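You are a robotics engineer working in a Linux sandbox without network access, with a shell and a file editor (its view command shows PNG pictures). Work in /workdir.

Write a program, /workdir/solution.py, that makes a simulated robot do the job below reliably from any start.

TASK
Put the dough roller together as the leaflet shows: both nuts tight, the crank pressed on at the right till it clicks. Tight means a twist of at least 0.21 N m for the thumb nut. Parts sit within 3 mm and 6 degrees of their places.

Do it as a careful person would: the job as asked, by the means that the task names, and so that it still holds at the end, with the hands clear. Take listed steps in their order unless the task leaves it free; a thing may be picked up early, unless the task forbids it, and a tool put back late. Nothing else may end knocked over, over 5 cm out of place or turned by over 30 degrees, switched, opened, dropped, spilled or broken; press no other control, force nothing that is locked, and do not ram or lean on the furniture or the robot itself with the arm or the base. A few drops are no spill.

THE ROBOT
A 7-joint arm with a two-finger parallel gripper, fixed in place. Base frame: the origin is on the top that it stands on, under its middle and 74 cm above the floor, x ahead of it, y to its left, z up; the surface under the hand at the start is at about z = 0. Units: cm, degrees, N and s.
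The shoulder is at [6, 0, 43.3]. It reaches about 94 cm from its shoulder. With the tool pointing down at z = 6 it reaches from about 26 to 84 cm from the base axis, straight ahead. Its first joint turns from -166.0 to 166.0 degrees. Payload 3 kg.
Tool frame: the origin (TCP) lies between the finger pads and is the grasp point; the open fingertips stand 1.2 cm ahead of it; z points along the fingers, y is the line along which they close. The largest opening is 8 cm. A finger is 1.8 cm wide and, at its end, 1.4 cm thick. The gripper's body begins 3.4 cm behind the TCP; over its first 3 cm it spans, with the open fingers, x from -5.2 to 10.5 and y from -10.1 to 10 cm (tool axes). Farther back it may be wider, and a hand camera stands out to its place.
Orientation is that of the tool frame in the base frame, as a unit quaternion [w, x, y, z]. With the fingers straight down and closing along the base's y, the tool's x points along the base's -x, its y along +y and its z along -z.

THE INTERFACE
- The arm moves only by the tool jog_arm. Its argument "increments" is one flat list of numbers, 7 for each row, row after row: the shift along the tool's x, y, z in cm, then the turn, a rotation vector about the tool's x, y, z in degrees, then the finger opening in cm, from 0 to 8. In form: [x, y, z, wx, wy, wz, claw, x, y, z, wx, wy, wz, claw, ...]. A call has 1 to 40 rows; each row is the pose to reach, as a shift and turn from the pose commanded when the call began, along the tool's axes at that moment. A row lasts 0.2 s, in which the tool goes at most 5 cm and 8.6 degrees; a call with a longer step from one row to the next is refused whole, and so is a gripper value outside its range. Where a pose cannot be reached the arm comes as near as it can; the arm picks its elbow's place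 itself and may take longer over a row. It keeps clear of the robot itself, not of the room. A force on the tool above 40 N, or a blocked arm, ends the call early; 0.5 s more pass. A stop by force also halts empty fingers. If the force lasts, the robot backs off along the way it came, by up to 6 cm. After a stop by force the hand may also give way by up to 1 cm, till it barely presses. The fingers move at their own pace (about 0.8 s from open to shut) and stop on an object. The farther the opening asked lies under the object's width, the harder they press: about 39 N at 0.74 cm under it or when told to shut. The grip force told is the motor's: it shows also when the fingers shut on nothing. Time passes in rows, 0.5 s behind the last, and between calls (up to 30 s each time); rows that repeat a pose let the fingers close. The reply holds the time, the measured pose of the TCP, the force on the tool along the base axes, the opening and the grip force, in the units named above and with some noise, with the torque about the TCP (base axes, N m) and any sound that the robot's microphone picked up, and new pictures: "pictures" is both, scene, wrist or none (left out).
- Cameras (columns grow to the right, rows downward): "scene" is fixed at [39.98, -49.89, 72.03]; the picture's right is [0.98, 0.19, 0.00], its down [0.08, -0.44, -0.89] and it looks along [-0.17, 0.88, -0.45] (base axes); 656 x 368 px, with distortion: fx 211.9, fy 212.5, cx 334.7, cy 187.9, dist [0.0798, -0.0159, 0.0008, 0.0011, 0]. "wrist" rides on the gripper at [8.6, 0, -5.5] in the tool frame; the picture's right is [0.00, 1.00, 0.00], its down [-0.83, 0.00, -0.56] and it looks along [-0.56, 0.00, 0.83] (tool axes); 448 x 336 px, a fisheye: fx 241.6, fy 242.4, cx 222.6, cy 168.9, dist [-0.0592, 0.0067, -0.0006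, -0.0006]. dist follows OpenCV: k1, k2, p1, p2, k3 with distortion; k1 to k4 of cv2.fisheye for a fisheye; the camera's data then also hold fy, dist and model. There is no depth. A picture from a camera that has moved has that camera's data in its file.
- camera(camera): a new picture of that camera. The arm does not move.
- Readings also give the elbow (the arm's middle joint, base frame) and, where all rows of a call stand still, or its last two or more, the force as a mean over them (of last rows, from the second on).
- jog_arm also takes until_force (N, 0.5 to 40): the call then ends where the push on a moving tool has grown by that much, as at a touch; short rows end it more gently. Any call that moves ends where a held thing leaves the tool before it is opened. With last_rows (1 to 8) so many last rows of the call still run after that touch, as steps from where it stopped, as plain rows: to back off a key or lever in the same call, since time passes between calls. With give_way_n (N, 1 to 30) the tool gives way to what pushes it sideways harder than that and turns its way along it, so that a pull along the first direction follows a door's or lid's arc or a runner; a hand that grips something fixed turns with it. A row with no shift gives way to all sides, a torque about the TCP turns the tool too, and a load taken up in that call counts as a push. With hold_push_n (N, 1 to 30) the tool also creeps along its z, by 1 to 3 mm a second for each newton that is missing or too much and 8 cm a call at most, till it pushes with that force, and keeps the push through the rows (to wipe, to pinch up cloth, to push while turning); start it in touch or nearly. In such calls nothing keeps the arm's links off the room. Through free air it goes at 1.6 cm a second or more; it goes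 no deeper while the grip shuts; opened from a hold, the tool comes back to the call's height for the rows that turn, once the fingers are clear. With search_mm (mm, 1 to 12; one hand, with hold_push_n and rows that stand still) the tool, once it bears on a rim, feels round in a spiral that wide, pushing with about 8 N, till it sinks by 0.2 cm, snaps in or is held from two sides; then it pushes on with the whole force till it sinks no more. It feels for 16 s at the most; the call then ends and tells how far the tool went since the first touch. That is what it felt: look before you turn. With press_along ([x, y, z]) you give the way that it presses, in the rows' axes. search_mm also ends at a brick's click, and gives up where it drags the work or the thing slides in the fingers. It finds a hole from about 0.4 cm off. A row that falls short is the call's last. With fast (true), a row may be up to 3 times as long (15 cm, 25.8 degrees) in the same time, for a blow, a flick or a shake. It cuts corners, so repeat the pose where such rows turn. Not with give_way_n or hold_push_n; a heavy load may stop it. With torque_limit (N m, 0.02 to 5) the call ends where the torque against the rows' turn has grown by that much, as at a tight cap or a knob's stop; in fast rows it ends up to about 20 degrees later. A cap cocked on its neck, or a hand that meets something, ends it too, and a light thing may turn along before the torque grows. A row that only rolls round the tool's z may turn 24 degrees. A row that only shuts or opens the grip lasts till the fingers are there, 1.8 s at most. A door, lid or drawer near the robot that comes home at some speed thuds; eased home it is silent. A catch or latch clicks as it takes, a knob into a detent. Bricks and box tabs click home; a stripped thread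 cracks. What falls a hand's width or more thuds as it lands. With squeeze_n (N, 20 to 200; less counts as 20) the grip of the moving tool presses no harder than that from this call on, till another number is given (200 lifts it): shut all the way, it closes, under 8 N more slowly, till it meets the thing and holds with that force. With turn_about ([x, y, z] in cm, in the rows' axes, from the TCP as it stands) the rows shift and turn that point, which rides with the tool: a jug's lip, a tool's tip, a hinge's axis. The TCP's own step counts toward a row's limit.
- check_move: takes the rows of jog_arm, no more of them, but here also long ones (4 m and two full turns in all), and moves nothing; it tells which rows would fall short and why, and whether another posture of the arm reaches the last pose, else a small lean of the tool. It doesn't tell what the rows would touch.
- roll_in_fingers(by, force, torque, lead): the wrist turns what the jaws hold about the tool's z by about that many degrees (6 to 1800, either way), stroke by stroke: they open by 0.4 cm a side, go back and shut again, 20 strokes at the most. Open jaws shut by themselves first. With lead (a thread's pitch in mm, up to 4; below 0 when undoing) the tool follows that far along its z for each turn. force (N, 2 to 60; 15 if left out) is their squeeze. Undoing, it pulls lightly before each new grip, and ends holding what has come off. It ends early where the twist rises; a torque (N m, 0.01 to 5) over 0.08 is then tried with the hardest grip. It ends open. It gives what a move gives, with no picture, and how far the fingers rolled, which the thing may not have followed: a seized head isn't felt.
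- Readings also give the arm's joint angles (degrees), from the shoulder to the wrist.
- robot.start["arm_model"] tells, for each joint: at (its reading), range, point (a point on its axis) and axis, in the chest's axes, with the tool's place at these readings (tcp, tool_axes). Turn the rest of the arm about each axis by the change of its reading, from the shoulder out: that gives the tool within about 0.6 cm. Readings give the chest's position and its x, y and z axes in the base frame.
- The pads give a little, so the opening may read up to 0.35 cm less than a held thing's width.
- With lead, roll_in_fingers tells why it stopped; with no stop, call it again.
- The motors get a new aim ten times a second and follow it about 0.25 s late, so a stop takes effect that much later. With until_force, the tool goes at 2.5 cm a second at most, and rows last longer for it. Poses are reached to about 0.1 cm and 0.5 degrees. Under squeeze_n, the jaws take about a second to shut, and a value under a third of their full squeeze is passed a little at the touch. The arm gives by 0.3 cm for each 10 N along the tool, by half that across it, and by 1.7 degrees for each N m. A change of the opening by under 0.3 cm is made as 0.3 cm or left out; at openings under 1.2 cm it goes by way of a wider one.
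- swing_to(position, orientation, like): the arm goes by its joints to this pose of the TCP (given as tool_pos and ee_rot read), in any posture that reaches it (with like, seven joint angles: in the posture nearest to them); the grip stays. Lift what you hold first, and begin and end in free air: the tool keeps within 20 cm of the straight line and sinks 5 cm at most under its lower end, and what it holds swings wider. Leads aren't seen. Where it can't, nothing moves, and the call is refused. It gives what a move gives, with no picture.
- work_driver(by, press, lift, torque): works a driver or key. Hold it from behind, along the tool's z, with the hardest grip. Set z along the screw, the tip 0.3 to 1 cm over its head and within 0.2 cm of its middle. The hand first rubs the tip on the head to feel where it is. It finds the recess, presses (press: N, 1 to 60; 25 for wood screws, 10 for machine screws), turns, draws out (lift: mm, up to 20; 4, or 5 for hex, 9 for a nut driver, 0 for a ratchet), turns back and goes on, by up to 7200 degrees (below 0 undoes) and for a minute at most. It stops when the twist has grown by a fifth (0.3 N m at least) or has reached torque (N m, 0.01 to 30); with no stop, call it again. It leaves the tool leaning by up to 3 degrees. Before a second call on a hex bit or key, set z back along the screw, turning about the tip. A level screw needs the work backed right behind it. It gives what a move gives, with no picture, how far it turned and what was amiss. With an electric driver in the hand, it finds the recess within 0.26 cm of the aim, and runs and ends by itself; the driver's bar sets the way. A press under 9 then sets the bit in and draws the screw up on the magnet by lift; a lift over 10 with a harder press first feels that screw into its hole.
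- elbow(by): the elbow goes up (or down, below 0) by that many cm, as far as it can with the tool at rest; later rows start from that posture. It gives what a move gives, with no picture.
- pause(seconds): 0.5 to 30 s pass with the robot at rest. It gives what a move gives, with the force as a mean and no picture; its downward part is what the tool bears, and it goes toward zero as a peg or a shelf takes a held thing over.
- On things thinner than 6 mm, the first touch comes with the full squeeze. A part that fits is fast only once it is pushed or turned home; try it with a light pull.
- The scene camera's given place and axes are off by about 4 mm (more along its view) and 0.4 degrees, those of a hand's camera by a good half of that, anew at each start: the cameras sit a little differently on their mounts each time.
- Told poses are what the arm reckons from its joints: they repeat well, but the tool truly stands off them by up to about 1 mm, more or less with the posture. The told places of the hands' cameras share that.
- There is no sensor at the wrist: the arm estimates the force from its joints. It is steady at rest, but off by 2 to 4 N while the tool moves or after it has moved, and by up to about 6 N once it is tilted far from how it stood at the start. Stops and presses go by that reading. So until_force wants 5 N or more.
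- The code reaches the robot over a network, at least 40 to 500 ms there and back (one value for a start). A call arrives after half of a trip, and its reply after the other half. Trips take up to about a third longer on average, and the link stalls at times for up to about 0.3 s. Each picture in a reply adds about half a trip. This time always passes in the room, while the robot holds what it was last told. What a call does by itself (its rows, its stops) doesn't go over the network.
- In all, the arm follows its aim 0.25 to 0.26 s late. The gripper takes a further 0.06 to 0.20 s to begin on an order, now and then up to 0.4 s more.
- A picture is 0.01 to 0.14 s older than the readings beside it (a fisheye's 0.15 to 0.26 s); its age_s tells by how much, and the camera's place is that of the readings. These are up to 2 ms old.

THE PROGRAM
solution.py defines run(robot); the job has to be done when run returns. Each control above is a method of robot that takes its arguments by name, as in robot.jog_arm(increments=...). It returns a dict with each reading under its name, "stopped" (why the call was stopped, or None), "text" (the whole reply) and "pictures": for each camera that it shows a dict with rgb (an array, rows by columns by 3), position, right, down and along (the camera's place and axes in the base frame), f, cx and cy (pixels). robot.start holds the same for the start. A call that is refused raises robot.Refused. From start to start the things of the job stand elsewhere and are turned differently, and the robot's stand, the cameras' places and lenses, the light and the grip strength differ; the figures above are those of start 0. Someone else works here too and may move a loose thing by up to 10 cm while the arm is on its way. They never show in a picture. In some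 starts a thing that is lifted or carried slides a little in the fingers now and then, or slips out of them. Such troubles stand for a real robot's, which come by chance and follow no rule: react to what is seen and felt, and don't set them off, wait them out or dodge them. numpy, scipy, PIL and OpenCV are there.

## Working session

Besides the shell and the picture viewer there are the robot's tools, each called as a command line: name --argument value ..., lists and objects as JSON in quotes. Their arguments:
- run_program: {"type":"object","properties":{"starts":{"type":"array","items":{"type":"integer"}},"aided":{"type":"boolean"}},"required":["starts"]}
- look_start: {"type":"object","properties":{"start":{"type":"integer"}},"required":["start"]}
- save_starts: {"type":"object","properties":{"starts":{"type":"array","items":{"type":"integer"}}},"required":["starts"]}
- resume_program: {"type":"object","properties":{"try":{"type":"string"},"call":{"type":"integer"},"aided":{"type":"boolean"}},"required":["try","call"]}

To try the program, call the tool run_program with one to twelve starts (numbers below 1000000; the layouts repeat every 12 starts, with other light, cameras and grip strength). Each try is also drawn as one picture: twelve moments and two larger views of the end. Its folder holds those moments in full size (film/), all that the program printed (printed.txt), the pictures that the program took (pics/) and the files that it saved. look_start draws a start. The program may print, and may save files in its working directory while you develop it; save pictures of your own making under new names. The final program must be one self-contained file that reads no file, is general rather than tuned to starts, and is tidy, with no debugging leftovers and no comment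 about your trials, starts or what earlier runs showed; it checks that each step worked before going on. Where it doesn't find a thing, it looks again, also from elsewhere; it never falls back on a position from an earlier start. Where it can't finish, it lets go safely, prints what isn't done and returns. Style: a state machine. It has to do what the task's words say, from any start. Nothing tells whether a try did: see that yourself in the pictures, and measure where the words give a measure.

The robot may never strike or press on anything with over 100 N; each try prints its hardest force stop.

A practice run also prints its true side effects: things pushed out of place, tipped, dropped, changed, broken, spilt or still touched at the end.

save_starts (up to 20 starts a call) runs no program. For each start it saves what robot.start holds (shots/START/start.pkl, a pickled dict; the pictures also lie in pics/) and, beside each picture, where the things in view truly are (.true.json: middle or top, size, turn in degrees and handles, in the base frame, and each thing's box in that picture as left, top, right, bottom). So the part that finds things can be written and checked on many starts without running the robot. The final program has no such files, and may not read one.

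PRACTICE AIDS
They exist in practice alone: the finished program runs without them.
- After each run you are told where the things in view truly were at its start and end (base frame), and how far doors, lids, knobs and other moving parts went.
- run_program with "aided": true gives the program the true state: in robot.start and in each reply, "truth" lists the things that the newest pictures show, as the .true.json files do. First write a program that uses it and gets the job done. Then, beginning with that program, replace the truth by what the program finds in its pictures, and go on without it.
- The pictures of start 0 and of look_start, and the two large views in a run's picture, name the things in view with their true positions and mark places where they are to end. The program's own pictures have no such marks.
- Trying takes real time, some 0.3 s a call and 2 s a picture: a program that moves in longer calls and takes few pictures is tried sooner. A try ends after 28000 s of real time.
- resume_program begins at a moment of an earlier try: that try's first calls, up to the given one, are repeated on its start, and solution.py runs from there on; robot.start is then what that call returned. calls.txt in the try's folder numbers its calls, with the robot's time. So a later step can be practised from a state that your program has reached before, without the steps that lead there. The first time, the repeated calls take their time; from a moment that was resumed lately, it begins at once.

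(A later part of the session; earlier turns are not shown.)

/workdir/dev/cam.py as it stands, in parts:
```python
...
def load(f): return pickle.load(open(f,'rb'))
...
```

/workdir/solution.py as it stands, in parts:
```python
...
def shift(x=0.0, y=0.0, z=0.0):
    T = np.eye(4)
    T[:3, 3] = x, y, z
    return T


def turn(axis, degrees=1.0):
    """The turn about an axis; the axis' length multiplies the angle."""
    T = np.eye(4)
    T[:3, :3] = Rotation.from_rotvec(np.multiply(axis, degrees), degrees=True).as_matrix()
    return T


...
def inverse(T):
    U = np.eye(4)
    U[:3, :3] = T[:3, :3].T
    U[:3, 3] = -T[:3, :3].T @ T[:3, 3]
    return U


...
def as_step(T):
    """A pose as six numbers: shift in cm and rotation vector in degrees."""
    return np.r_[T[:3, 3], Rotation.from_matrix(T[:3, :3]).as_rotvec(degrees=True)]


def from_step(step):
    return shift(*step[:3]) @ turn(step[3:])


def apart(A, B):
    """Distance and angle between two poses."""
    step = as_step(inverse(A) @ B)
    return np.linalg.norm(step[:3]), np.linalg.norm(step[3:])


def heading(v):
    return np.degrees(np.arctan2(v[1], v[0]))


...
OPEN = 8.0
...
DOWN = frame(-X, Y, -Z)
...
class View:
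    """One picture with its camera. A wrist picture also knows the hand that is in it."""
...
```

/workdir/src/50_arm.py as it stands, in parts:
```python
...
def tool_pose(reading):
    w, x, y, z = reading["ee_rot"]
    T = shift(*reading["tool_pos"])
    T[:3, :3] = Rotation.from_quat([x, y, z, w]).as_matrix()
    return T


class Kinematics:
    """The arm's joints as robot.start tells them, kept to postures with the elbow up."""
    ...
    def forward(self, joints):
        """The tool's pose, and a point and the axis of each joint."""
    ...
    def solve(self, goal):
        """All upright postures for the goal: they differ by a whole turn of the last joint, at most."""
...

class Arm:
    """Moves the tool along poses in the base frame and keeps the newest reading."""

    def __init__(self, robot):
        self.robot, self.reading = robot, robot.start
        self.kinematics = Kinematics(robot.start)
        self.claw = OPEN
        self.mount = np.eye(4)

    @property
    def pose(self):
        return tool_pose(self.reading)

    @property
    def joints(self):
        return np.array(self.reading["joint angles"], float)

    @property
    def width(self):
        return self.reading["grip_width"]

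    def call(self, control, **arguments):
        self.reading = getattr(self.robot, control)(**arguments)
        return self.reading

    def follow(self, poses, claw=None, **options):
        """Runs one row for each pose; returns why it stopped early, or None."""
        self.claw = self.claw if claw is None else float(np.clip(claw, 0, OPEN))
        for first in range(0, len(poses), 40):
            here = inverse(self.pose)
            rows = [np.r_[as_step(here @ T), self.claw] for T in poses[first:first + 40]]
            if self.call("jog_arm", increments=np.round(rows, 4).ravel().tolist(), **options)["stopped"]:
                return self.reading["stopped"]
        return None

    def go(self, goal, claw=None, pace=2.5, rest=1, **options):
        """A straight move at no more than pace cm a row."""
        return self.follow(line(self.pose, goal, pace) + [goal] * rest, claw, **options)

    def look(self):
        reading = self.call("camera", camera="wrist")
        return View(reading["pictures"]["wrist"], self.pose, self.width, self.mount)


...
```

View /workdir/start0/pics/000_scene.png

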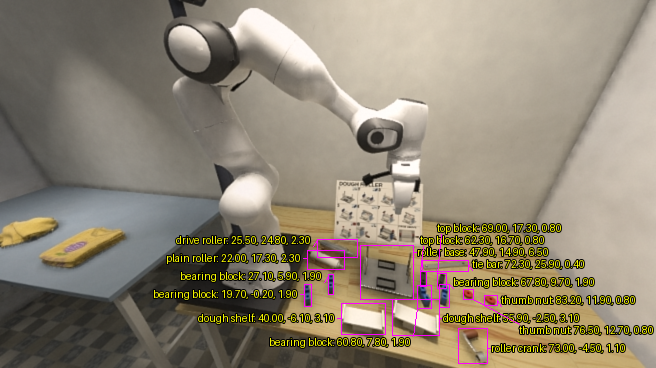

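View /workdir/start0/pics/000_wrist.png

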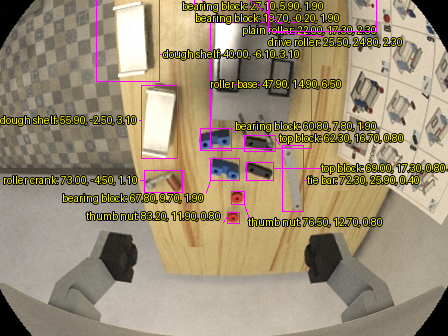

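```bash
cd /workdir && ls shots shots/0 shots/0/pics && cat shots/0/pics/000_scene.true.json | head -c 3500; echo; python -c "
import pickle
s=pickle.load(open('shots/0/start.pkl','rb'))
for k,v in s.items():
    if k=='pictures':
        for c,p in v.items(): print(c,{a:b for a,b in p.items() if a!='rgb'})
    else: print(k,v)
"; cat runs/007_start0/printed.txt | tail -20
```

```text
shots:
0
1
10
11
2
3
4
5
6
7
8
9

shots/0:
pics
start.pkl

shots/0/pics:
000_scene.json
000_scene.png
000_scene.true.json
000_wrist.json
000_wrist.png
000_wrist.true.json
{"time_s": 0.0, "things": [{"name": "roller base", "centre": [47.9, 14.9, 6.5], "size": [19.0, 15.0, 13.0], "yaw": -3.0, "tilt": 0, "foot_top_z": [0.0, 13.0], "box": [360, 245, 413, 299]}, {"name": "bearing block", "centre": [27.1, 5.9, 1.9], "size": [1.8, 5.8, 3.7], "yaw": 10.0, "tilt": 0, "foot_top_z": [0.0, 3.7], "box": [328, 274, 333, 294]}, {"name": "bearing block", "centre": [19.7, -0.2, 1.9], "size": [1.8, 5.8, 3.7], "yaw": 22.0, "tilt": 0, "foot_top_z": [0.0, 3.7], "box": [304, 284, 311, 306]}, {"name": "bearing block", "centre": [60.8, 7.8, 1.9], "size": [1.8, 5.8, 3.7], "yaw": 12.0, "tilt": 0, "foot_top_z": [0.0, 3.7], "box": [417, 285, 431, 308]}, {"name": "bearing block", "centre": [67.8, 9.7, 1.9], "size": [1.8, 5.8, 3.7], "yaw": -18.0, "tilt": 0, "foot_top_z": [0.0, 3.7], "box": [439, 284, 449, 307]}, {"name": "plain roller", "centre": [22.0, 17.3, 2.3], "size": [3.5, 3.5, 18.4], "yaw": 72.0, "tilt": 90, "foot_top_z": [0.5, 4.2], "box": [307, 250, 344, 269]}, {"name": "drive roller", "centre": [25.5, 24.8, 2.3], "size": [3.5, 3.5, 20.5], "yaw": -108.0, "tilt": 90, "foot_top_z": [0.5, 4.2], "box": [317, 239, 357, 257]}, {"name": "dough shelf", "centre": [40.0, -6.1, 3.1], "size": [12.8, 5.0, 6.1], "yaw": 0.0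, "tilt": 0, "foot_top_z": [0.0, 6.1], "box": [341, 303, 385, 334]}, {"name": "top block", "centre": [62.3, 16.7, 0.8], "size": [1.8, 5.8, 1.6], "yaw": -10.0, "tilt": 0, "foot_top_z": [0.0, 1.6], "box": [420, 271, 426, 286]}, {"name": "dough shelf", "centre": [55.9, -2.5, 3.1], "size": [12.8, 5.0, 6.1], "yaw": -13.0, "tilt": 0, "foot_top_z": [0.0, 6.1], "box": [392, 299, 439, 335]}, {"name": "top block", "centre": [69.0, 17.3, 0.8], "size": [1.8, 5.8, 1.6], "yaw": -22.0, "tilt": 0, "foot_top_z": [0.0, 1.6], "box": [437, 273, 446, 288]}, {"name": "tie bar", "centre": [72.3, 25.9, 0.4], "size": [19.0, 2.2, 0.8], "yaw": 18.0, "tilt": 0, "foot_top_z": [0.0, 0.8], "box": [422, 260, 468, 271]}, {"name": "thumb nut", "centre": [83.2, 11.9, 0.8], "size": [3.0, 3.0, 1.6], "yaw": -1.0, "tilt": 0, "foot_top_z": [0.0, 1.6], "box": [484, 295, 497, 305]}, {"name": "thumb nut", "centre": [76.5, 12.7, 0.8], "size": [3.0, 3.0, 1.6], "yaw": 16.0, "tilt": 0, "foot_top_z": [0.0, 1.6], "box": [463, 289, 473, 299]}, {"name": "roller crank", "centre": [73.0, -4.5, 1.1], "size": [7.7, 2.2, 5.0], "yaw": 115.0, "tilt": 90, "foot_top_z": [0.0, 2.2], "box": [458, 328, 487, 363]}]}
stopped None
text time: 0.0
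tool_pos: [47.72, 9.05, 38.75]
ee_rot: [0.001, 0.001, 1.0, 0.0]
force: [0.0, 0.0, 0.0]
torque: [0.0, 0.0, 0.0]
grip_width: 8.0
finger_force: 0.0
joint angles: [10.7, -17.8, 1.5, 144.7, 0.6, 53.0, 11.8]
elbow: [4.2, -0.1, 75.9]
chest position: [0.0, -0.01, 43.3]
chest axes: [[1.0, 0.0, 0.0], [0.0, 1.0, 0.0], [0.0, 0.0, 1.0]]
time 0.0
tool_pos [47.72, 9.05, 38.75]
ee_rot [0.001, 0.001, 1.0, 0.0]
force [0.0, 0.0, 0.0]
torque [0.0, 0.0, 0.0]
grip_width 8.0
finger_force 0.0
joint angles [10.7, -17.8, 1.5, 144.7, 0.6, 53.0, 11.8]
elbow [4.2, -0.1, 75.9]
chest position [0.0, -0.01, 43.3]
chest axes [[1.0, 0.0, 0.0], [0.0, 1.0, 0.0], [0.0, 0.0, 1.0]]
scene {'position': array([ 39.98, -49.89,  72.03]), 'right': array([0.9825, 0.1861, 0.    ]), 'down': array([ 0.0832, -0.4393, -0.8945]), 'along': array([-0.1665,  0.8788, -0.4471]), 'f': 211.9, 'cx': 334.7, 'cy': 187.9, 'fy': 212.5, 'dist': array([ 0.0798, -0.0159,  0.0008,  0.0011,  0.    ]), 'model': 'radial', 'age_s': 0.05}
wrist {'position': array([39.04,  8.95, 44.16]), 'right': array([4.e-04, 1.e+00, 3.e-04]), 'down': array([ 8.253e-01, -5.000e-04,  5.648e-01]), 'along': array([ 5.648e-01,  1.000e-04, -8.253e-01]), 'f': 241.6, 'cx': 222.6, 'cy': 168.9, 'fy': 242.4, 'dist': array([-0.0592,  0.0067, -0.0006, -0.0006]), 'model': 'fisheye', 'age_s': 0.225}
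arm_model {'at': [10.68, -17.83, 1.51, 144.74, 0.59, 53.02, 11.82], 'range': [[-164.0, 164.0], [-99.0, 99.0], [-164.0, 164.0], [6.0, 174.0], [-164.0, 164.0], [-33.0, 179.0], [-209.0, 119.0]], 'point': [[6.0, 0.0, 0.0], [6.0, 0.0, 0.0], [-3.51, -1.79, 30.09], [4.17, -0.12, 32.61], [39.06, 7.23, 16.15], [39.06, 7.23, 16.15], [47.69, 9.03, 5.46]], 'axis': [[0.0, 0.0, 1.0], [-0.1854, 0.9827, 0.0], [-0.3009, -0.0568, 0.952], [-0.21, 0.9777, -0.0081], [0.7827, 0.1632, -0.6006], [-0.2039, 0.979, 0.0002], [0.0012, 0.0004, -1.0]], 'slides': [False, False, False, False, False, False, False], 'tcp': [47.7, 9.04, -4.54], 'tool_axes': [[-1.0, 0.0009, -0.0012], [0.0009, 1.0, 0.0004], [0.0012, 0.0004, -1.0]]}
 nudge (0.06, 0.03, -0.03) [ 0.02   0.     0.01  -0.03   0.111  0.344] [0.6, -0.2, -0.8]
 nudge (0, 0, 0) [-0.03   0.03  -0.02  -0.14   0.081 -0.158] [0.5, 0.8, -1.3]
 nudge (0, 0, -3) [-0.02   0.02  -0.02  -0.03   0.111 -0.158] [1.0, -0.6, -0.1]
 nudge (0, 0, 0) [ 0.03  -0.04  -0.03  -0.03   0.111 -0.158] [-0.9, 0.7, -2.0]
 guarded (0, 0, -3) [ 0.04   0.06  -0.01   0.148 -0.554  0.204] [0.9, -0.5, 0.5] 70.9
 guarded (0, 0, 0) [-0.03   0.     0.09  -0.111 -0.03   0.204] [1.1, -1.2, -1.3] 73.8
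time: 73.8
tool_pos: [34.97, 5.0, 25.09]
ee_rot: [0.001, 0.966, 0.257, 0.0]
force: [1.1, -1.2, -1.3]
torque: [0.09, 0.19, -0.13]
grip_width: 8.0
finger_force: 0.0
joint angles: [131.6, 57.6, -104.0, 168.8, 69.6, 60.8, 114.2]
elbow: [-5.0, 24.52, 61.9]
joints allow a turn about the tool's z of: [0.0, -350.0]
chest position: [0.0, -0.01, 43.3]
chest axes: [[1.0, 0.0, 0.0], [0.0, 1.0, 0.0], [0.0, 0.0, 1.0]]
{'stopped': None, 'text': 'would fall short: row 1, 2 (row 1: joint 4 at its end (1 is at the shoulder); short by 56.5 cm and 0.0 degrees; another posture of the arm reaches the last pose)', 'would fall short': 'row 1, 2 (row 1: joint 4 at its end (1 is at the shoulder); short by 56.5 cm and 0.0 degrees; another posture of the arm reaches the last pose)', 'pictures': {}}
{'stopped': None, 'text': 'would fall short: row 1, 2 (row 1: joint 2, 7 at its end (1 is at the shoulder); short by 0.0 cm and 159.0 degrees; another posture of the arm reaches the last pose)', 'would fall short': 'row 1, 2 (row 1: joint 2, 7 at its end (1 is at the shoulder); short by 0.0 cm and 159.0 degrees; another posture of the arm reaches the last pose)', 'pictures': {}}
```

```bash
cd /workdir && python -c "
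import pickle,json,numpy as np
for i in range(12):
    s=pickle.load(open(f'shots/{i}/start.pkl','rb'))
    t=json.load(open(f'shots/{i}/pics/000_scene.true.json'))['things']; w=json.load(open(f'shots/{i}/pics/000_wrist.true.json'))['things']
    b=[x for x in t if x['name']=='roller base'][0]
    print(i,s['tool_pos'],s['ee_rot'],b['centre'],b['yaw'],'az',round(np.degrees(np.arctan2(b['centre'][1],b['centre'][0]))),len(t),len(w),set(x['name'] for x in t+w)-{'roller base','bearing block','plain roller','drive roller','dough shelf','top block','tie bar','thumb nut','roller crank'})
"; ls runs/006_start0 | head -50; cat tmp/m.py
```

```text
0 [47.72, 9.05, 38.75] [0.001, 0.001, 1.0, 0.0] [47.9, 14.9, 6.5] -3.0 az 17 15 15 set()
1 [36.59, -26.19, 41.14] [0.0, 0.0, 1.0, 0.0] [40.4, -38.3, 6.5] -49.0 az -43 16 16 {'roller rest'}
2 [12.65, -45.17, 40.89] [0.0, -0.003, 1.0, -0.003] [41.3, -34.6, 6.5] -65.0 az -40 15 15 set()
3 [28.78, -39.07, 30.65] [0.0, 0.0, 1.0, 0.0] [40.9, -34.1, 6.5] -22.0 az -40 16 16 {'roller rest'}
4 [39.94, -11.93, 39.76] [-0.001, 0.0, 1.0, 0.001] [42.6, -35.9, 6.5] -60.0 az -40 16 16 {'roller leaflet'}
5 [43.24, -10.13, 39.53] [0.0, 0.0, 1.0, 0.0] [52.8, 3.6, 6.5] 28.0 az 4 15 15 set()
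6 [16.98, -43.16, 34.97] [0.0, 0.0, 1.0, 0.0] [41.7, -32.6, 6.5] -44.0 az -38 15 15 set()
7 [16.2, -43.36, 39.27] [0.0, 0.0, 1.0, 0.0] [41.2, -34.0, 6.5] -44.0 az -40 15 15 set()
8 [46.83, -12.75, 35.09] [0.0, 0.0, 1.0, 0.0] [40.9, -36.3, 6.5] -41.0 az -42 16 16 {'roller leaflet'}
9 [45.18, 17.69, 34.64] [0.0, 0.0, 1.0, 0.0] [29.1, 40.9, 6.5] 72.0 az 55 15 15 set()
10 [44.81, -18.46, 31.95] [-0.001, -0.001, 1.0, 0.0] [40.9, -32.6, 6.5] -45.0 az -39 16 16 {'roller leaflet'}
11 [39.43, 13.39, 37.03] [0.0, 0.0, 1.0, -0.001] [51.8, 2.2, 6.5] 9.0 az 2 16 16 {'roller leaflet'}
bar1.pkl
bar2.pkl
base0.pkl
base1.pkl
base2.pkl
base3.pkl
base4.pkl
base5.pkl
base6.pkl
blk0.pkl
blk1.pkl
blk2.pkl
blk3.pkl
blk4.pkl
calls.txt
crank1.pkl
crank2.pkl
crank3.pkl
crank4.pkl
crank5.pkl
film
film.png
nut1.pkl
nut2.pkl
pics
printed.txt
rend0.pkl
rend1.pkl
rend2.pkl
rend3.pkl
roll0.pkl
roll1.pkl
roll2.pkl
shelf0.pkl
shelf1.pkl
shelf2.pkl
shelf3.pkl
shelf4.pkl
shelf5.pkl
solution.py
top0.pkl
top1.pkl
top2.pkl
top3.pkl
import sys; sys.path.insert(0,'dev')
from cam import *
import os
d=sys.argv[1]; sc=float(sys.argv[2]); n=int(sys.argv[3]); crop=[int(x) for x in sys.argv[4].split(',')]
ims=[]
for f in sys.argv[5:]:
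    if f.endswith('.png'): im=cv2.imread(f'{d}/{f}')
    else:
        if not os.path.exists(f'{d}/{f}.pkl'): continue
        im=load(f'{d}/{f}.pkl')['rgb'][...,::-1]
    im=im[crop[1]:crop[3],crop[0]:crop[2]]
    im=(255*np.clip(im/np.percentile(im,99),0,1)**.75).astype(np.uint8)
    im=cv2.resize(im,None,fx=sc,fy=sc,interpolation=cv2.INTER_CUBIC); cv2.putText(im,f,(5,15),0,.5,(0,0,255),1)
    ims.append(im)
cv2.imwrite('tmp/a.png',tile(ims,n))
```

```bash
cd /workdir && python - <<'EOF'
s=open('src/50_arm.py').read()
head=s[:s.index('class Arm:')]
open('src/40_arm.py','w').write(head+'''class Arm:
    """Moves the tool along poses in the base frame and keeps the newest reading."""

    def __init__(self, robot):
        self.robot, self.reading = robot, robot.start
        self.kinematics = Kinematics(robot.start)
        self.aim, self.claw = self.pose, OPEN
        self.mount = np.eye(4)

    @property
    def pose(self):
        return tool_pose(self.reading)

    @property
    def joints(self):
        return np.array(self.reading["joint angles"], float)

    @property
    def width(self):
        return self.reading["grip_width"]

    @property
    def force(self):
        return np.array(self.reading["force"], float)

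    def call(self, control, aim=None, **arguments):
        """Runs a control; aim is the pose that it commands, where that is known. Returns why it stopped."""
        self.reading = getattr(self.robot, control)(**arguments)
        astray = aim is None or self.reading["stopped"] or np.any(np.greater(apart(aim, self.pose), (0.7, 3.0)))
        self.aim = self.pose if astray else aim
        return self.reading["stopped"]

    def follow(self, poses, claw=None, **options):
        """Runs one row for each pose."""
        self.claw = self.claw if claw is None else float(np.clip(claw, 0, OPEN))
        for first in range(0, len(poses), 40):
            part = poses[first:first + 40]
            rows = np.round([np.r_[as_step(inverse(self.aim) @ T), self.claw] for T in part], 4)
            if self.call("jog_arm", part[-1], increments=rows.ravel().tolist(), **options):
                break
        return self.reading["stopped"]

    def go(self, goal, claw=None, pace=2.0, **options):
        """A straight move at no more than pace cm a row."""
        return self.follow(line(self.aim, goal, pace), claw, **options)

    def swing(self, joints):
        goal = self.kinematics.forward(joints)[0]
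        x, y, z, w = Rotation.from_matrix(goal[:3, :3]).as_quat()
        return self.call("swing_to", goal, position=goal[:3, 3].tolist(), orientation=[w, x, y, z],
                         like=joints.tolist())

    def grip(self, claw):
        self.follow([self.aim] * 2, claw)

    def look(self):
        self.follow([self.aim], pictures="wrist")
        return View(self.reading["pictures"]["wrist"], self.pose, self.width, self.mount)


def line(start, goal, pace):
    step = as_step(inverse(start) @ goal)
    count = int(max(np.linalg.norm(step[:3]) / pace, np.linalg.norm(step[3:]) / min(7.0, 6 * pace))) + 1
    return [start @ from_step(step * k / count) for k in range(1, count + 1)]
''')
EOF
rm src/50_arm.py
cat > dev/e2.py <<'EOF'
import pickle
def run(robot):
    np.set_printoptions(precision=2,suppress=True,linewidth=170)
    A=Arm(robot); K=A.kinematics
    b=[t for t in robot.start['truth'] if t['name']=='roller base'][0]
    az=heading(b['centre'])
    out=[]
    for da,r,z,tilt,yaw in ((-16,44,32,30,0),(-12,64,30,12,0),(10,64,30,12,0),(14,44,32,30,0)):
        T=turn(Z,az+da)@shift(r,0,z)@turn(Y,tilt)@turn(Z,yaw)@DOWN
        q=K.solve(T)
        t0=A.reading['time']; q0=A.joints
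        print(A.swing(q),q,A.joints-q,apart(T,A.pose),A.reading['time']-t0,np.abs(q-q0).max())
        v=A.look()
        p=dict(A.reading['pictures']['wrist'],tool_pos=A.reading['tool_pos'],ee_rot=A.reading['ee_rot'],truth=A.reading['truth'])
        out.append(p)
    pickle.dump(dict(start=dict(robot.start),views=out),open('survey.pkl','wb'))
EOF
cat src/10* src/20* src/30* src/40* dev/e2.py > solution.py
```

```text
(no output)
```

run_program --starts '[0,1]' --aided true

```text
start 0: the program ran to its end; ended at 11 s after 8 calls; force stops 0; side effects: none; picture: runs/008_start0/film.png
truly, at the start (base frame, cm): roller base middle [47.9, 14.9, 6.5], turned -3.0 degrees; bearing block middle [27.1, 5.9, 1.9], turned 10.0 degrees; bearing block middle [19.7, -0.2, 1.9], turned 22.0 degrees; bearing block middle [60.8, 7.8, 1.9], turned 12.0 degrees; bearing block middle [67.8, 9.7, 1.9], turned -18.0 degrees; plain roller middle [22.0, 17.3, 2.3], turned 72.0 degrees; drive roller middle [25.5, 24.8, 2.3], turned -108.0 degrees; dough shelf middle [40.0, -6.1, 3.1], turned 0.0 degrees; top block middle [62.3, 16.7, 0.8], turned -10.0 degrees; dough shelf middle [55.9, -2.5, 3.1], turned -13.0 degrees; top block middle [69.0, 17.3, 0.8], turned -22.0 degrees; tie bar middle [72.3, 25.9, 0.4], turned 18.0 degrees; thumb nut middle [83.2, 11.9, 0.8], turned -1.0 degrees; thumb nut middle [76.5, 12.7, 0.8], turned 16.0 degrees; roller crank middle [73.0, -4.5, 1.1], turned 115.0 degrees
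truly, at the end (base frame, cm): roller base middle [47.9, 14.9, 6.5], turned -3.0 degrees; bearing block middle [27.1, 5.9, 1.9], turned 10.0 degrees; bearing block middle [19.7, -0.2, 1.9], turned 22.0 degrees; bearing block middle [60.8, 7.8, 1.9], turned 12.0 degrees; bearing block middle [67.8, 9.7, 1.9], turned -18.0 degrees; plain roller middle [22.0, 17.3, 2.3], turned 72.0 degrees; drive roller middle [25.5, 24.8, 2.3], turned -108.0 degrees; dough shelf middle [40.0, -6.1, 3.1], turned 0.0 degrees; top block middle [62.3, 16.7, 0.8], turned -10.0 degrees; dough shelf middle [55.9, -2.5, 3.1], turned -13.0 degrees; top block middle [69.0, 17.3, 0.8], turned -22.0 degrees; tie bar middle [72.3, 25.9, 0.4], turned 18.0 degrees; thumb nut middle [83.2, 11.9, 0.8], turned -1.0 degrees; thumb nut middle [76.5, 12.7, 0.8], turned 16.0 degrees; roller crank middle [73.0, -4.5, 1.1], turned 115.0 degrees; roller leaflet middle [43.2, 43.5, 13.3], turned 4.0 degrees
None [  1.44  -1.53   0.   135.61   0.09  75.92   0.13] [ 4.66 -0.07 -4.7  -0.01 -0.09 -0.02  0.07] (np.float64(0.04793503718260631), np.float64(0.12957342989286633)) 1.4 22.92037573780408
None [  5.79  20.48   0.01 108.83   0.12  62.69   0.46] [ 1.91  0.12 -2.11 -0.13  1.08  0.11 -0.56] (np.float64(0.06910531040319852), np.float64(0.23734159380451983)) 1.8000000000000003 26.865785003303216
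None [ 29.78  21.59   0.04 107.12   0.57  63.29   2.23] [-0.18 -0.09  0.36  0.08 -0.17  0.01  0.37] (np.float64(0.13546966010257214), np.float64(0.19331913823543317)) 1.7000000000000002 22.077641896228037
None [ 34.96  -0.     0.02 133.74   1.91  76.23   2.76] [-3.86 -0.5   3.88  0.46  0.09 -0.53  0.04] (np.float64(0.10811104735405691), np.float64(0.588623684367801)) 1.799999999999999 26.737327819976713

start 1: the program ran to its end; ended at 13 s after 8 calls; force stops 0; side effects: none; picture: runs/008_start1/film.png
truly, at the start (base frame, cm): roller base middle [40.4, -38.3, 6.5], turned -49.0 degrees; bearing block middle [20.3, -31.1, 1.9], turned -24.0 degrees; bearing block middle [20.6, -22.6, 1.9], turned -79.0 degrees; bearing block middle [50.4, -51.6, 1.9], turned -34.0 degrees; bearing block middle [43.1, -63.7, 1.9], turned -52.0 degrees; plain roller middle [29.8, -18.7, 2.3], turned 50.0 degrees; drive roller middle [35.8, -13.0, 2.3], turned -130.0 degrees; dough shelf middle [24.7, -46.2, 3.1], turned -40.0 degrees; top block middle [60.6, -39.3, 0.8], turned -49.0 degrees; dough shelf middle [34.7, -57.3, 3.1], turned -47.0 degrees; top block middle [52.3, -60.3, 0.8], turned -54.0 degrees; tie bar middle [70.5, -51.2, 0.4], turned -43.0 degrees; thumb nut middle [59.4, -61.2, 0.8], turned -74.0 degrees; thumb nut middle [69.9, -43.3, 0.8], turned -41.0 degrees; roller crank middle [49.7, -70.2, 1.1], turned 29.0 degrees; roller rest middle [32.4, -15.6, 0.8], turned -40.0 degrees
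truly, at the end (base frame, cm): roller base middle [40.4, -38.3, 6.5], turned -49.0 degrees; bearing block middle [20.3, -31.1, 1.9], turned -24.0 degrees; bearing block middle [20.6, -22.6, 1.9], turned -79.0 degrees; bearing block middle [50.4, -51.6, 1.9], turned -34.0 degrees; bearing block middle [43.1, -63.7, 1.9], turned -52.0 degrees; plain roller middle [29.8, -18.7, 2.3], turned 50.0 degrees; drive roller middle [35.8, -13.0, 2.3], turned -130.0 degrees; dough shelf middle [24.7, -46.2, 3.1], turned -40.0 degrees; top block middle [60.6, -39.3, 0.8], turned -49.0 degrees; dough shelf middle [34.7, -57.3, 3.1], turned -47.0 degrees; top block middle [52.3, -60.3, 0.8], turned -54.0 degrees; tie bar middle [70.5, -51.2, 0.4], turned -43.0 degrees; thumb nut middle [59.4, -61.2, 0.8], turned -74.0 degrees; thumb nut middle [69.9, -43.3, 0.8], turned -41.0 degrees; roller crank middle [49.7, -70.2, 1.1], turned 29.0 degrees; roller rest middle [32.4, -15.6, 0.8], turned -40.0 degrees
None [-65.32   3.54  -0.06 129.3   -3.01  77.05  -4.42] [ 8.12 -0.04 -8.14 -0.1   0.51  0.15 -0.28] (np.float64(0.057062543484875265), np.float64(0.2408914742824071)) 2.2 51.22457066113888
None [-59.86  24.98  -0.08 101.87  -0.98  65.12  -3.92] [-0.44  0.02  0.58 -0.07 -0.32  0.18  0.22] (np.float64(0.03560681875161281), np.float64(0.19475173637330045)) 1.8000000000000003 27.43252413954373
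None [-36.51  22.2   -0.05 106.23  -0.69  63.55  -2.69] [-0.09 -0.    0.15  0.07 -0.01  0.05  0.19] (np.float64(0.04655814667609), np.float64(0.19155096238648586)) 2.3999999999999995 23.79126121084129
None [-33.02  -0.12  -0.02 133.94  -1.83  76.14  -2.63] [-0.78 -0.08  0.92  0.16 -0.07 -0.04  0.13] (np.float64(0.07201422262715743), np.float64(0.22805831874996657)) 1.799999999999999 27.63939295697078
```

```bash
cd /workdir && sed -i 's/^        print(A.swing(q).*/        A.swing(q)/' dev/e2.py && cat src/10* src/20* src/30* src/40* dev/e2.py > solution.py
```

```text
(no output)
```

run_program --starts '[2,3,4,5,6,7,8,9,10,11]' --aided true

```text
start 2: the program ran to its end; ended at 10 s after 8 calls; force stops 0; side effects: none; picture: runs/009_start2/film.png
truly, at the start (base frame, cm): roller base middle [41.3, -34.6, 6.5], turned -65.0 degrees; bearing block middle [27.8, -27.3, 1.9], turned -32.0 degrees; bearing block middle [20.0, -21.4, 1.9], turned -74.0 degrees; bearing block middle [48.1, -53.5, 1.9], turned -17.0 degrees; bearing block middle [55.4, -57.8, 1.9], turned -48.0 degrees; plain roller middle [24.7, -11.1, 2.3], turned 31.0 degrees; drive roller middle [32.3, -7.7, 2.3], turned -149.0 degrees; dough shelf middle [18.8, -41.7, 3.1], turned -50.0 degrees; top block middle [59.4, -41.2, 0.8], turned -76.0 degrees; dough shelf middle [38.2, -55.8, 3.1], turned -59.0 degrees; top block middle [56.2, -48.6, 0.8], turned -60.0 degrees; tie bar middle [71.4, -49.9, 0.4], turned -49.0 degrees; thumb nut middle [62.8, -61.3, 0.8], turned -37.0 degrees; thumb nut middle [63.7, -53.8, 0.8], turned -71.0 degrees; roller crank middle [46.3, -66.6, 1.1], turned 45.0 degrees
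truly, at the end (base frame, cm): roller base middle [41.3, -34.6, 6.5], turned -65.0 degrees; bearing block middle [27.8, -27.3, 1.9], turned -32.0 degrees; bearing block middle [20.0, -21.4, 1.9], turned -74.0 degrees; bearing block middle [48.1, -53.5, 1.9], turned -17.0 degrees; bearing block middle [55.4, -57.8, 1.9], turned -48.0 degrees; plain roller middle [24.7, -11.1, 2.3], turned 31.0 degrees; drive roller middle [32.3, -7.7, 2.3], turned -149.0 degrees; dough shelf middle [18.8, -41.7, 3.1], turned -50.0 degrees; top block middle [59.4, -41.2, 0.8], turned -76.0 degrees; dough shelf middle [38.2, -55.8, 3.1], turned -59.0 degrees; top block middle [56.2, -48.6, 0.8], turned -60.0 degrees; tie bar middle [71.4, -49.9, 0.4], turned -49.0 degrees; thumb nut middle [62.8, -61.3, 0.8], turned -37.0 degrees; thumb nut middle [63.7, -53.8, 0.8], turned -71.0 degrees; roller crank middle [46.3, -66.6, 1.1], turned 45.0 degrees; roller rest middle [28.2, -9.0, 0.8], turned -59.0 degrees

start 3: the program ran to its end; ended at 12 s after 8 calls; force stops 0; side effects: none; picture: runs/009_start3/film.png
truly, at the start (base frame, cm): roller base middle [40.9, -34.1, 6.5], turned -22.0 degrees; bearing block middle [23.7, -28.2, 1.9], turned -35.0 degrees; bearing block middle [16.0, -27.5, 1.9], turned -16.0 degrees; bearing block middle [48.8, -49.5, 1.9], turned -31.0 degrees; bearing block middle [49.4, -56.2, 1.9], turned -40.0 degrees; plain roller middle [21.5, -13.0, 2.3], turned 38.0 degrees; drive roller middle [28.5, -8.8, 2.3], turned -142.0 degrees; dough shelf middle [20.8, -43.2, 3.1], turned -49.0 degrees; top block middle [58.4, -40.2, 0.8], turned -65.0 degrees; dough shelf middle [37.5, -57.9, 3.1], turned -34.0 degrees; top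 block middle [56.8, -50.6, 0.8], turned -42.0 degrees; tie bar middle [73.9, -46.3, 0.4], turned -44.0 degrees; thumb nut middle [65.4, -51.6, 0.8], turned -60.0 degrees; thumb nut middle [62.6, -60.7, 0.8], turned -79.0 degrees; roller crank middle [54.2, -65.9, 1.1], turned 52.0 degrees; roller rest middle [24.7, -10.5, 0.8], turned -52.0 degrees
truly, at the end (base frame, cm): roller base middle [40.9, -34.1, 6.5], turned -22.0 degrees; bearing block middle [23.7, -28.2, 1.9], turned -35.0 degrees; bearing block middle [16.0, -27.5, 1.9], turned -16.0 degrees; bearing block middle [48.8, -49.5, 1.9], turned -31.0 degrees; bearing block middle [49.4, -56.2, 1.9], turned -40.0 degrees; plain roller middle [21.5, -13.0, 2.3], turned 38.0 degrees; drive roller middle [28.5, -8.8, 2.3], turned -142.0 degrees; dough shelf middle [20.8, -43.2, 3.1], turned -49.0 degrees; top block middle [58.4, -40.2, 0.8], turned -65.0 degrees; dough shelf middle [37.5, -57.9, 3.1], turned -34.0 degrees; top block middle [56.8, -50.6, 0.8], turned -42.0 degrees; tie bar middle [73.9, -46.3, 0.4], turned -44.0 degrees; thumb nut middle [65.4, -51.6, 0.8], turned -60.0 degrees; thumb nut middle [62.6, -60.7, 0.8], turned -79.0 degrees; roller crank middle [54.2, -65.9, 1.1], turned 52.0 degrees; roller leaflet middle [60.5, -13.0, 13.3], turned -49.0 degrees

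start 4: the program ran to its end; ended at 12 s after 8 calls; force stops 0; side effects: none; picture: runs/009_start4/film.png
truly, at the start (base frame, cm): roller base middle [42.6, -35.9, 6.5], turned -60.0 degrees; bearing block middle [30.3, -27.2, 1.9], turned -63.0 degrees; bearing block middle [17.1, -32.1, 1.9], turned -33.0 degrees; bearing block middle [44.3, -57.5, 1.9], turned -26.0 degrees; bearing block middle [49.0, -50.5, 1.9], turned -62.0 degrees; plain roller middle [26.2, -11.0, 2.3], turned 52.0 degrees; drive roller middle [32.0, -5.1, 2.3], turned -128.0 degrees; dough shelf middle [22.9, -44.5, 3.1], turned -45.0 degrees; top block middle [59.4, -45.4, 0.8], turned -74.0 degrees; dough shelf middle [34.8, -53.2, 3.1], turned -47.0 degrees; top block middle [61.9, -56.4, 0.8], turned -49.0 degrees; tie bar middle [63.6, -35.4, 0.4], turned -43.0 degrees; thumb nut middle [57.3, -64.6, 0.8], turned -39.0 degrees; thumb nut middle [66.9, -47.8, 0.8], turned -41.0 degrees; roller crank middle [48.3, -67.4, 1.1], turned 48.0 degrees; roller leaflet middle [61.4, -10.0, 13.3], turned -43.0 degrees
truly, at the end (base frame, cm): roller base middle [42.6, -35.9, 6.5], turned -60.0 degrees; bearing block middle [30.3, -27.2, 1.9], turned -63.0 degrees; bearing block middle [17.1, -32.1, 1.9], turned -33.0 degrees; bearing block middle [44.3, -57.5, 1.9], turned -26.0 degrees; bearing block middle [49.0, -50.5, 1.9], turned -62.0 degrees; plain roller middle [26.2, -11.0, 2.3], turned 52.0 degrees; drive roller middle [32.0, -5.1, 2.3], turned -128.0 degrees; dough shelf middle [22.9, -44.5, 3.1], turned -45.0 degrees; top block middle [59.4, -45.4, 0.8], turned -74.0 degrees; dough shelf middle [34.8, -53.2, 3.1], turned -47.0 degrees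; top block middle [61.9, -56.4, 0.8], turned -49.0 degrees; tie bar middle [63.6, -35.4, 0.4], turned -43.0 degrees; thumb nut middle [57.3, -64.6, 0.8], turned -39.0 degrees; thumb nut middle [66.9, -47.8, 0.8], turned -41.0 degrees; roller crank middle [48.3, -67.4, 1.1], turned 48.0 degrees; roller leaflet middle [61.4, -10.0, 13.3], turned -43.0 degrees

start 5: the program ran to its end; ended at 15 s after 8 calls; force stops 0; side effects: none; picture: runs/009_start5/film.png
truly, at the start (base frame, cm): roller base middle [52.8, 3.6, 6.5], turned 28.0 degrees; bearing block middle [36.2, -4.3, 1.9], turned -22.0 degrees; bearing block middle [29.8, -6.9, 1.9], turned 28.0 degrees; bearing block middle [70.9, -1.9, 1.9], turned -14.0 degrees; bearing block middle [77.9, -0.2, 1.9], turned 14.0 degrees; plain roller middle [24.1, 6.2, 2.3], turned 80.0 degrees; drive roller middle [26.5, 14.1, 2.3], turned -100.0 degrees; dough shelf middle [42.3, -14.1, 3.1], turned -6.0 degrees; top block middle [73.3, 6.9, 0.8], turned 8.0 degrees; dough shelf middle [65.6, -16.1, 3.1], turned 2.0 degrees; top block middle [78.4, 7.7, 0.8], turned 13.0 degrees; tie bar middle [77.5, 13.9, 0.4], turned 3.0 degrees; thumb nut middle [90.1, 0.8, 0.8], turned -6.0 degrees; thumb nut middle [84.3, -4.9, 0.8], turned 3.0 degrees; roller crank middle [85.4, -13.4, 1.1], turned 102.0 degrees
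truly, at the end (base frame, cm): roller base middle [52.8, 3.6, 6.5], turned 28.0 degrees; bearing block middle [36.2, -4.3, 1.9], turned -22.0 degrees; bearing block middle [29.8, -6.9, 1.9], turned 28.0 degrees; bearing block middle [70.9, -1.9, 1.9], turned -14.0 degrees; bearing block middle [77.9, -0.2, 1.9], turned 14.0 degrees; plain roller middle [24.1, 6.2, 2.3], turned 80.0 degrees; drive roller middle [26.5, 14.1, 2.3], turned -100.0 degrees; dough shelf middle [42.3, -14.1, 3.1], turned -6.0 degrees; top block middle [73.3, 6.9, 0.8], turned 8.0 degrees; dough shelf middle [65.6, -16.1, 3.1], turned 2.0 degrees; top block middle [78.4, 7.7, 0.8], turned 13.0 degrees; tie bar middle [77.5, 13.9, 0.4], turned 3.0 degrees; thumb nut middle [90.1, 0.8, 0.8], turned -6.0 degrees; thumb nut middle [84.3, -4.9, 0.8], turned 3.0 degrees; roller crank middle [85.4, -13.4, 1.1], turned 102.0 degrees; roller leaflet middle [59.8, 33.9, 13.3], turned 7.0 degrees

start 6: the program ran to its end; ended at 13 s after 8 calls; force stops 0; side effects: none; picture: runs/009_start6/film.png
truly, at the start (base frame, cm): roller base middle [41.7, -32.6, 6.5], turned -44.0 degrees; bearing block middle [24.9, -26.9, 1.9], turned -42.0 degrees; bearing block middle [16.7, -20.4, 1.9], turned -48.0 degrees; bearing block middle [43.5, -50.0, 1.9], turned -37.0 degrees; bearing block middle [52.7, -53.2, 1.9], turned -65.0 degrees; plain roller middle [25.3, -11.2, 2.3], turned 33.0 degrees; drive roller middle [32.7, -7.6, 2.3], turned -147.0 degrees; dough shelf middle [20.2, -37.2, 3.1], turned -27.0 degrees; top block middle [49.3, -44.8, 0.8], turned -63.0 degrees; dough shelf middle [31.0, -48.7, 3.1], turned -50.0 degrees; top block middle [59.0, -53.7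, 0.8], turned -56.0 degrees; tie bar middle [65.3, -45.9, 0.4], turned -45.0 degrees; thumb nut middle [51.8, -66.4, 0.8], turned -42.0 degrees; thumb nut middle [54.9, -62.1, 0.8], turned -32.0 degrees; roller crank middle [43.7, -60.2, 1.1], turned 84.0 degrees
truly, at the end (base frame, cm): roller base middle [41.7, -32.6, 6.5], turned -44.0 degrees; bearing block middle [24.9, -26.9, 1.9], turned -42.0 degrees; bearing block middle [16.7, -20.4, 1.9], turned -48.0 degrees; bearing block middle [43.5, -50.0, 1.9], turned -37.0 degrees; bearing block middle [52.7, -53.2, 1.9], turned -65.0 degrees; plain roller middle [25.3, -11.2, 2.3], turned 33.0 degrees; drive roller middle [32.7, -7.6, 2.3], turned -147.0 degrees; dough shelf middle [20.2, -37.2, 3.1], turned -27.0 degrees; top block middle [49.3, -44.8, 0.8], turned -63.0 degrees; dough shelf middle [31.0, -48.7, 3.1], turned -50.0 degrees; top block middle [59.0, -53.7, 0.8], turned -56.0 degrees; tie bar middle [65.3, -45.9, 0.4], turned -45.0 degrees; thumb nut middle [51.8, -66.4, 0.8], turned -42.0 degrees; thumb nut middle [54.9, -62.1, 0.8], turned -32.0 degrees; roller crank middle [43.7, -60.2, 1.1], turned 84.0 degrees; roller rest middle [28.8, -9.0, 0.8], turned -57.0 degrees

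start 7: the program ran to its end; ended at 11 s after 8 calls; force stops 0; side effects: none; picture: runs/009_start7/film.png
truly, at the start (base frame, cm): roller base middle [41.2, -34.0, 6.5], turned -44.0 degrees; bearing block middle [25.8, -27.8, 1.9], turned -26.0 degrees; bearing block middle [21.4, -22.5, 1.9], turned -24.0 degrees; bearing block middle [48.5, -55.5, 1.9], turned -22.0 degrees; bearing block middle [50.2, -45.4, 1.9], turned -53.0 degrees; plain roller middle [24.2, -12.4, 2.3], turned 61.0 degrees; drive roller middle [29.0, -5.7, 2.3], turned -119.0 degrees; dough shelf middle [19.5, -37.1, 3.1], turned -52.0 degrees; top block middle [53.7, -48.5, 0.8], turned -49.0 degrees; dough shelf middle [35.8, -48.6, 3.1], turned -34.0 degrees; top block middle [56.0, -39.2, 0.8], turned -55.0 degrees; tie bar middle [68.9, -46.5, 0.4], turned -48.0 degrees; thumb nut middle [57.8, -61.0, 0.8], turned -24.0 degrees; thumb nut middle [58.7, -54.0, 0.8], turned -18.0 degrees; roller crank middle [49.5, -64.7, 1.1], turned 44.0 degrees
truly, at the end (base frame, cm): roller base middle [41.2, -34.0, 6.5], turned -44.0 degrees; bearing block middle [25.8, -27.8, 1.9], turned -26.0 degrees; bearing block middle [21.4, -22.5, 1.9], turned -24.0 degrees; bearing block middle [48.5, -55.5, 1.9], turned -22.0 degrees; bearing block middle [50.2, -45.4, 1.9], turned -53.0 degrees; plain roller middle [24.2, -12.4, 2.3], turned 61.0 degrees; drive roller middle [29.0, -5.7, 2.3], turned -119.0 degrees; dough shelf middle [19.5, -37.1, 3.1], turned -52.0 degrees; top block middle [53.7, -48.5, 0.8], turned -49.0 degrees; dough shelf middle [35.8, -48.6, 3.1], turned -34.0 degrees; top block middle [56.0, -39.2, 0.8], turned -55.0 degrees; tie bar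 middle [68.9, -46.5, 0.4], turned -48.0 degrees; thumb nut middle [57.8, -61.0, 0.8], turned -24.0 degrees; thumb nut middle [58.7, -54.0, 0.8], turned -18.0 degrees; roller crank middle [49.5, -64.7, 1.1], turned 44.0 degrees; roller leaflet middle [65.0, -19.5, 13.3], turned -36.0 degrees

start 8: the program ran to its end; ended at 14 s after 8 calls; force stops 0; side effects: none; picture: runs/009_start8/film.png
truly, at the start (base frame, cm): roller base middle [40.9, -36.3, 6.5], turned -41.0 degrees; bearing block middle [29.3, -24.7, 1.9], turned -16.0 degrees; bearing block middle [16.3, -26.7, 1.9], turned -57.0 degrees; bearing block middle [49.2, -53.2, 1.9], turned -42.0 degrees; bearing block middle [45.1, -64.1, 1.9], turned -47.0 degrees; plain roller middle [22.5, -10.9, 2.3], turned 18.0 degrees; drive roller middle [30.6, -9.3, 2.3], turned -162.0 degrees; dough shelf middle [19.9, -42.8, 3.1], turned -44.0 degrees; top block middle [56.9, -31.6, 0.8], turned -31.0 degrees; dough shelf middle [37.8, -55.0, 3.1], turned -26.0 degrees; top block middle [56.7, -40.9, 0.8], turned -74.0 degrees; tie bar middle [72.7, -44.2, 0.4], turned -42.0 degrees; thumb nut middle [62.3, -62.3, 0.8], turned -36.0 degrees; thumb nut middle [56.8, -53.1, 0.8], turned -7.0 degrees; roller crank middle [49.2, -70.3, 1.1], turned 42.0 degrees; roller leaflet middle [61.0, -11.0, 13.3], turned -48.0 degrees
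truly, at the end (base frame, cm): roller base middle [40.9, -36.3, 6.5], turned -41.0 degrees; bearing block middle [29.3, -24.7, 1.9], turned -16.0 degrees; bearing block middle [16.3, -26.7, 1.9], turned -57.0 degrees; bearing block middle [49.2, -53.2, 1.9], turned -42.0 degrees; bearing block middle [45.1, -64.1, 1.9], turned -47.0 degrees; plain roller middle [22.5, -10.9, 2.3], turned 18.0 degrees; drive roller middle [30.6, -9.3, 2.3], turned -162.0 degrees; dough shelf middle [19.9, -42.8, 3.1], turned -44.0 degrees; top block middle [56.9, -31.6, 0.8], turned -31.0 degrees; dough shelf middle [37.8, -55.0, 3.1], turned -26.0 degrees; top block middle [56.7, -40.9, 0.8], turned -74.0 degrees; tie bar middle [72.7, -44.2, 0.4], turned -42.0 degrees; thumb nut middle [62.3, -62.3, 0.8], turned -36.0 degrees; thumb nut middle [56.8, -53.1, 0.8], turned -7.0 degrees; roller crank middle [49.2, -70.3, 1.1], turned 42.0 degrees; roller leaflet middle [61.0, -11.0, 13.3], turned -48.0 degrees

start 9: the program ran to its end; ended at 13 s after 8 calls; force stops 0; side effects: none; picture: runs/009_start9/film.png
truly, at the start (base frame, cm): roller base middle [29.1, 40.9, 6.5], turned 72.0 degrees; bearing block middle [21.2, 25.8, 1.9], turned 70.0 degrees; bearing block middle [24.0, 16.4, 1.9], turned 51.0 degrees; bearing block middle [44.6, 49.3, 1.9], turned 44.0 degrees; bearing block middle [49.8, 54.8, 1.9], turned 64.0 degrees; plain roller middle [8.5, 28.0, 2.3], turned 144.0 degrees; drive roller middle [2.4, 33.6, 2.3], turned -36.0 degrees; dough shelf middle [34.4, 20.6, 3.1], turned 48.0 degrees; top block middle [38.8, 58.8, 0.8], turned 67.0 degrees; dough shelf middle [53.0, 40.8, 3.1], turned 61.0 degrees; top block middle [45.7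, 62.6, 0.8], turned 39.0 degrees; tie bar middle [44.3, 71.9, 0.4], turned 51.0 degrees; thumb nut middle [59.4, 64.2, 0.8], turned 31.0 degrees; thumb nut middle [53.1, 59.3, 0.8], turned 49.0 degrees; roller crank middle [63.4, 50.1, 1.1], turned 113.0 degrees
truly, at the end (base frame, cm): roller base middle [29.1, 40.9, 6.5], turned 72.0 degrees; bearing block middle [21.2, 25.8, 1.9], turned 70.0 degrees; bearing block middle [24.0, 16.4, 1.9], turned 51.0 degrees; bearing block middle [44.6, 49.3, 1.9], turned 44.0 degrees; bearing block middle [49.8, 54.8, 1.9], turned 64.0 degrees; plain roller middle [8.5, 28.0, 2.3], turned 144.0 degrees; drive roller middle [2.4, 33.6, 2.3], turned -36.0 degrees; dough shelf middle [34.4, 20.6, 3.1], turned 48.0 degrees; top block middle [38.8, 58.8, 0.8], turned 67.0 degrees; dough shelf middle [53.0, 40.8, 3.1], turned 61.0 degrees; top block middle [45.7, 62.6, 0.8], turned 39.0 degrees; tie bar middle [44.3, 71.9, 0.4], turned 51.0 degrees; thumb nut middle [59.4, 64.2, 0.8], turned 31.0 degrees; thumb nut middle [53.1, 59.3, 0.8], turned 49.0 degrees; roller crank middle [63.4, 50.1, 1.1], turned 113.0 degrees; roller leaflet middle [7.5, 60.8, 13.3], turned 46.0 degrees

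start 10: the program ran to its end; ended at 13 s after 8 calls; force stops 0; side effects: none; picture: runs/009_start10/film.png
truly, at the start (base frame, cm): roller base middle [40.9, -32.6, 6.5], turned -45.0 degrees; bearing block middle [22.4, -30.2, 1.9], turned -63.0 degrees; bearing block middle [18.1, -21.6, 1.9], turned -44.0 degrees; bearing block middle [50.8, -53.1, 1.9], turned -40.0 degrees; bearing block middle [54.7, -55.2, 1.9], turned -55.0 degrees; plain roller middle [23.5, -12.1, 2.3], turned 30.0 degrees; drive roller middle [31.1, -8.8, 2.3], turned -150.0 degrees; dough shelf middle [20.6, -40.3, 3.1], turned -36.0 degrees; top block middle [56.0, -37.1, 0.8], turned -42.0 degrees; dough shelf middle [34.5, -50.3, 3.1], turned -76.0 degrees; top block middle [51.1, -45.7, 0.8], turned -43.0 degrees; tie bar middle [69.2, -45.0, 0.4], turned -57.0 degrees; thumb nut middle [64.3, -51.2, 0.8], turned -40.0 degrees; thumb nut middle [59.3, -64.4, 0.8], turned -84.0 degrees; roller crank middle [47.1, -63.3, 1.1], turned 54.0 degrees; roller leaflet middle [61.6, -13.8, 13.3], turned -43.0 degrees
truly, at the end (base frame, cm): roller base middle [40.9, -32.6, 6.5], turned -45.0 degrees; bearing block middle [22.4, -30.2, 1.9], turned -63.0 degrees; bearing block middle [18.1, -21.6, 1.9], turned -44.0 degrees; bearing block middle [50.8, -53.1, 1.9], turned -40.0 degrees; bearing block middle [54.7, -55.2, 1.9], turned -55.0 degrees; plain roller middle [23.5, -12.1, 2.3], turned 30.0 degrees; drive roller middle [31.1, -8.8, 2.3], turned -150.0 degrees; dough shelf middle [20.6, -40.3, 3.1], turned -36.0 degrees; top block middle [56.0, -37.1, 0.8], turned -42.0 degrees; dough shelf middle [34.5, -50.3, 3.1], turned -76.0 degrees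; top block middle [51.1, -45.7, 0.8], turned -43.0 degrees; tie bar middle [69.2, -45.0, 0.4], turned -57.0 degrees; thumb nut middle [64.3, -51.2, 0.8], turned -40.0 degrees; thumb nut middle [59.3, -64.4, 0.8], turned -84.0 degrees; roller crank middle [47.1, -63.3, 1.1], turned 54.0 degrees; roller leaflet middle [61.6, -13.8, 13.3], turned -43.0 degrees

start 11: the program ran to its end; ended at 15 s after 8 calls; force stops 0; side effects: none; picture: runs/009_start11/film.png
truly, at the start (base frame, cm): roller base middle [51.8, 2.2, 6.5], turned 9.0 degrees; bearing block middle [38.3, -3.7, 1.9], turned 4.0 degrees; bearing block middle [32.4, -7.4, 1.9], turned -28.0 degrees; bearing block middle [68.1, -0.1, 1.9], turned 13.0 degrees; bearing block middle [74.7, -0.4, 1.9], turned 32.0 degrees; plain roller middle [28.4, 7.3, 2.3], turned 93.0 degrees; drive roller middle [29.0, 15.6, 2.3], turned -87.0 degrees; dough shelf middle [43.7, -13.8, 3.1], turned -29.0 degrees; top block middle [70.8, 8.5, 0.8], turned -25.0 degrees; dough shelf middle [69.7, -11.5, 3.1], turned -5.0 degrees; top block middle [81.3, -1.0, 0.8], turned 33.0 degrees; tie bar middle [85.1, 17.7, 0.4], turned -15.0 degrees; thumb nut middle [82.4, 8.1, 0.8], turned 35.0 degrees; thumb nut middle [88.8, -2.0, 0.8], turned -25.0 degrees; roller crank middle [85.2, -11.5, 1.1], turned 97.0 degrees; roller leaflet middle [49.9, 32.2, 13.3], turned 2.0 degrees
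truly, at the end (base frame, cm): roller base middle [51.8, 2.2, 6.5], turned 9.0 degrees; bearing block middle [38.3, -3.7, 1.9], turned 4.0 degrees; bearing block middle [32.4, -7.4, 1.9], turned -28.0 degrees; bearing block middle [68.1, -0.1, 1.9], turned 13.0 degrees; bearing block middle [74.7, -0.4, 1.9], turned 32.0 degrees; plain roller middle [28.4, 7.3, 2.3], turned 93.0 degrees; drive roller middle [29.0, 15.6, 2.3], turned -87.0 degrees; dough shelf middle [43.7, -13.8, 3.1], turned -29.0 degrees; top block middle [70.8, 8.5, 0.8], turned -25.0 degrees; dough shelf middle [69.7, -11.5, 3.1], turned -5.0 degrees; top block middle [81.3, -1.0, 0.8], turned 33.0 degrees; tie bar middle [85.1, 17.7, 0.4], turned -15.0 degrees; thumb nut middle [82.4, 8.1, 0.8], turned 35.0 degrees; thumb nut middle [88.8, -2.0, 0.8], turned -25.0 degrees; roller crank middle [85.2, -11.5, 1.1], turned 97.0 degrees; roller leaflet middle [49.9, 32.2, 13.3], turned 2.0 degrees
```

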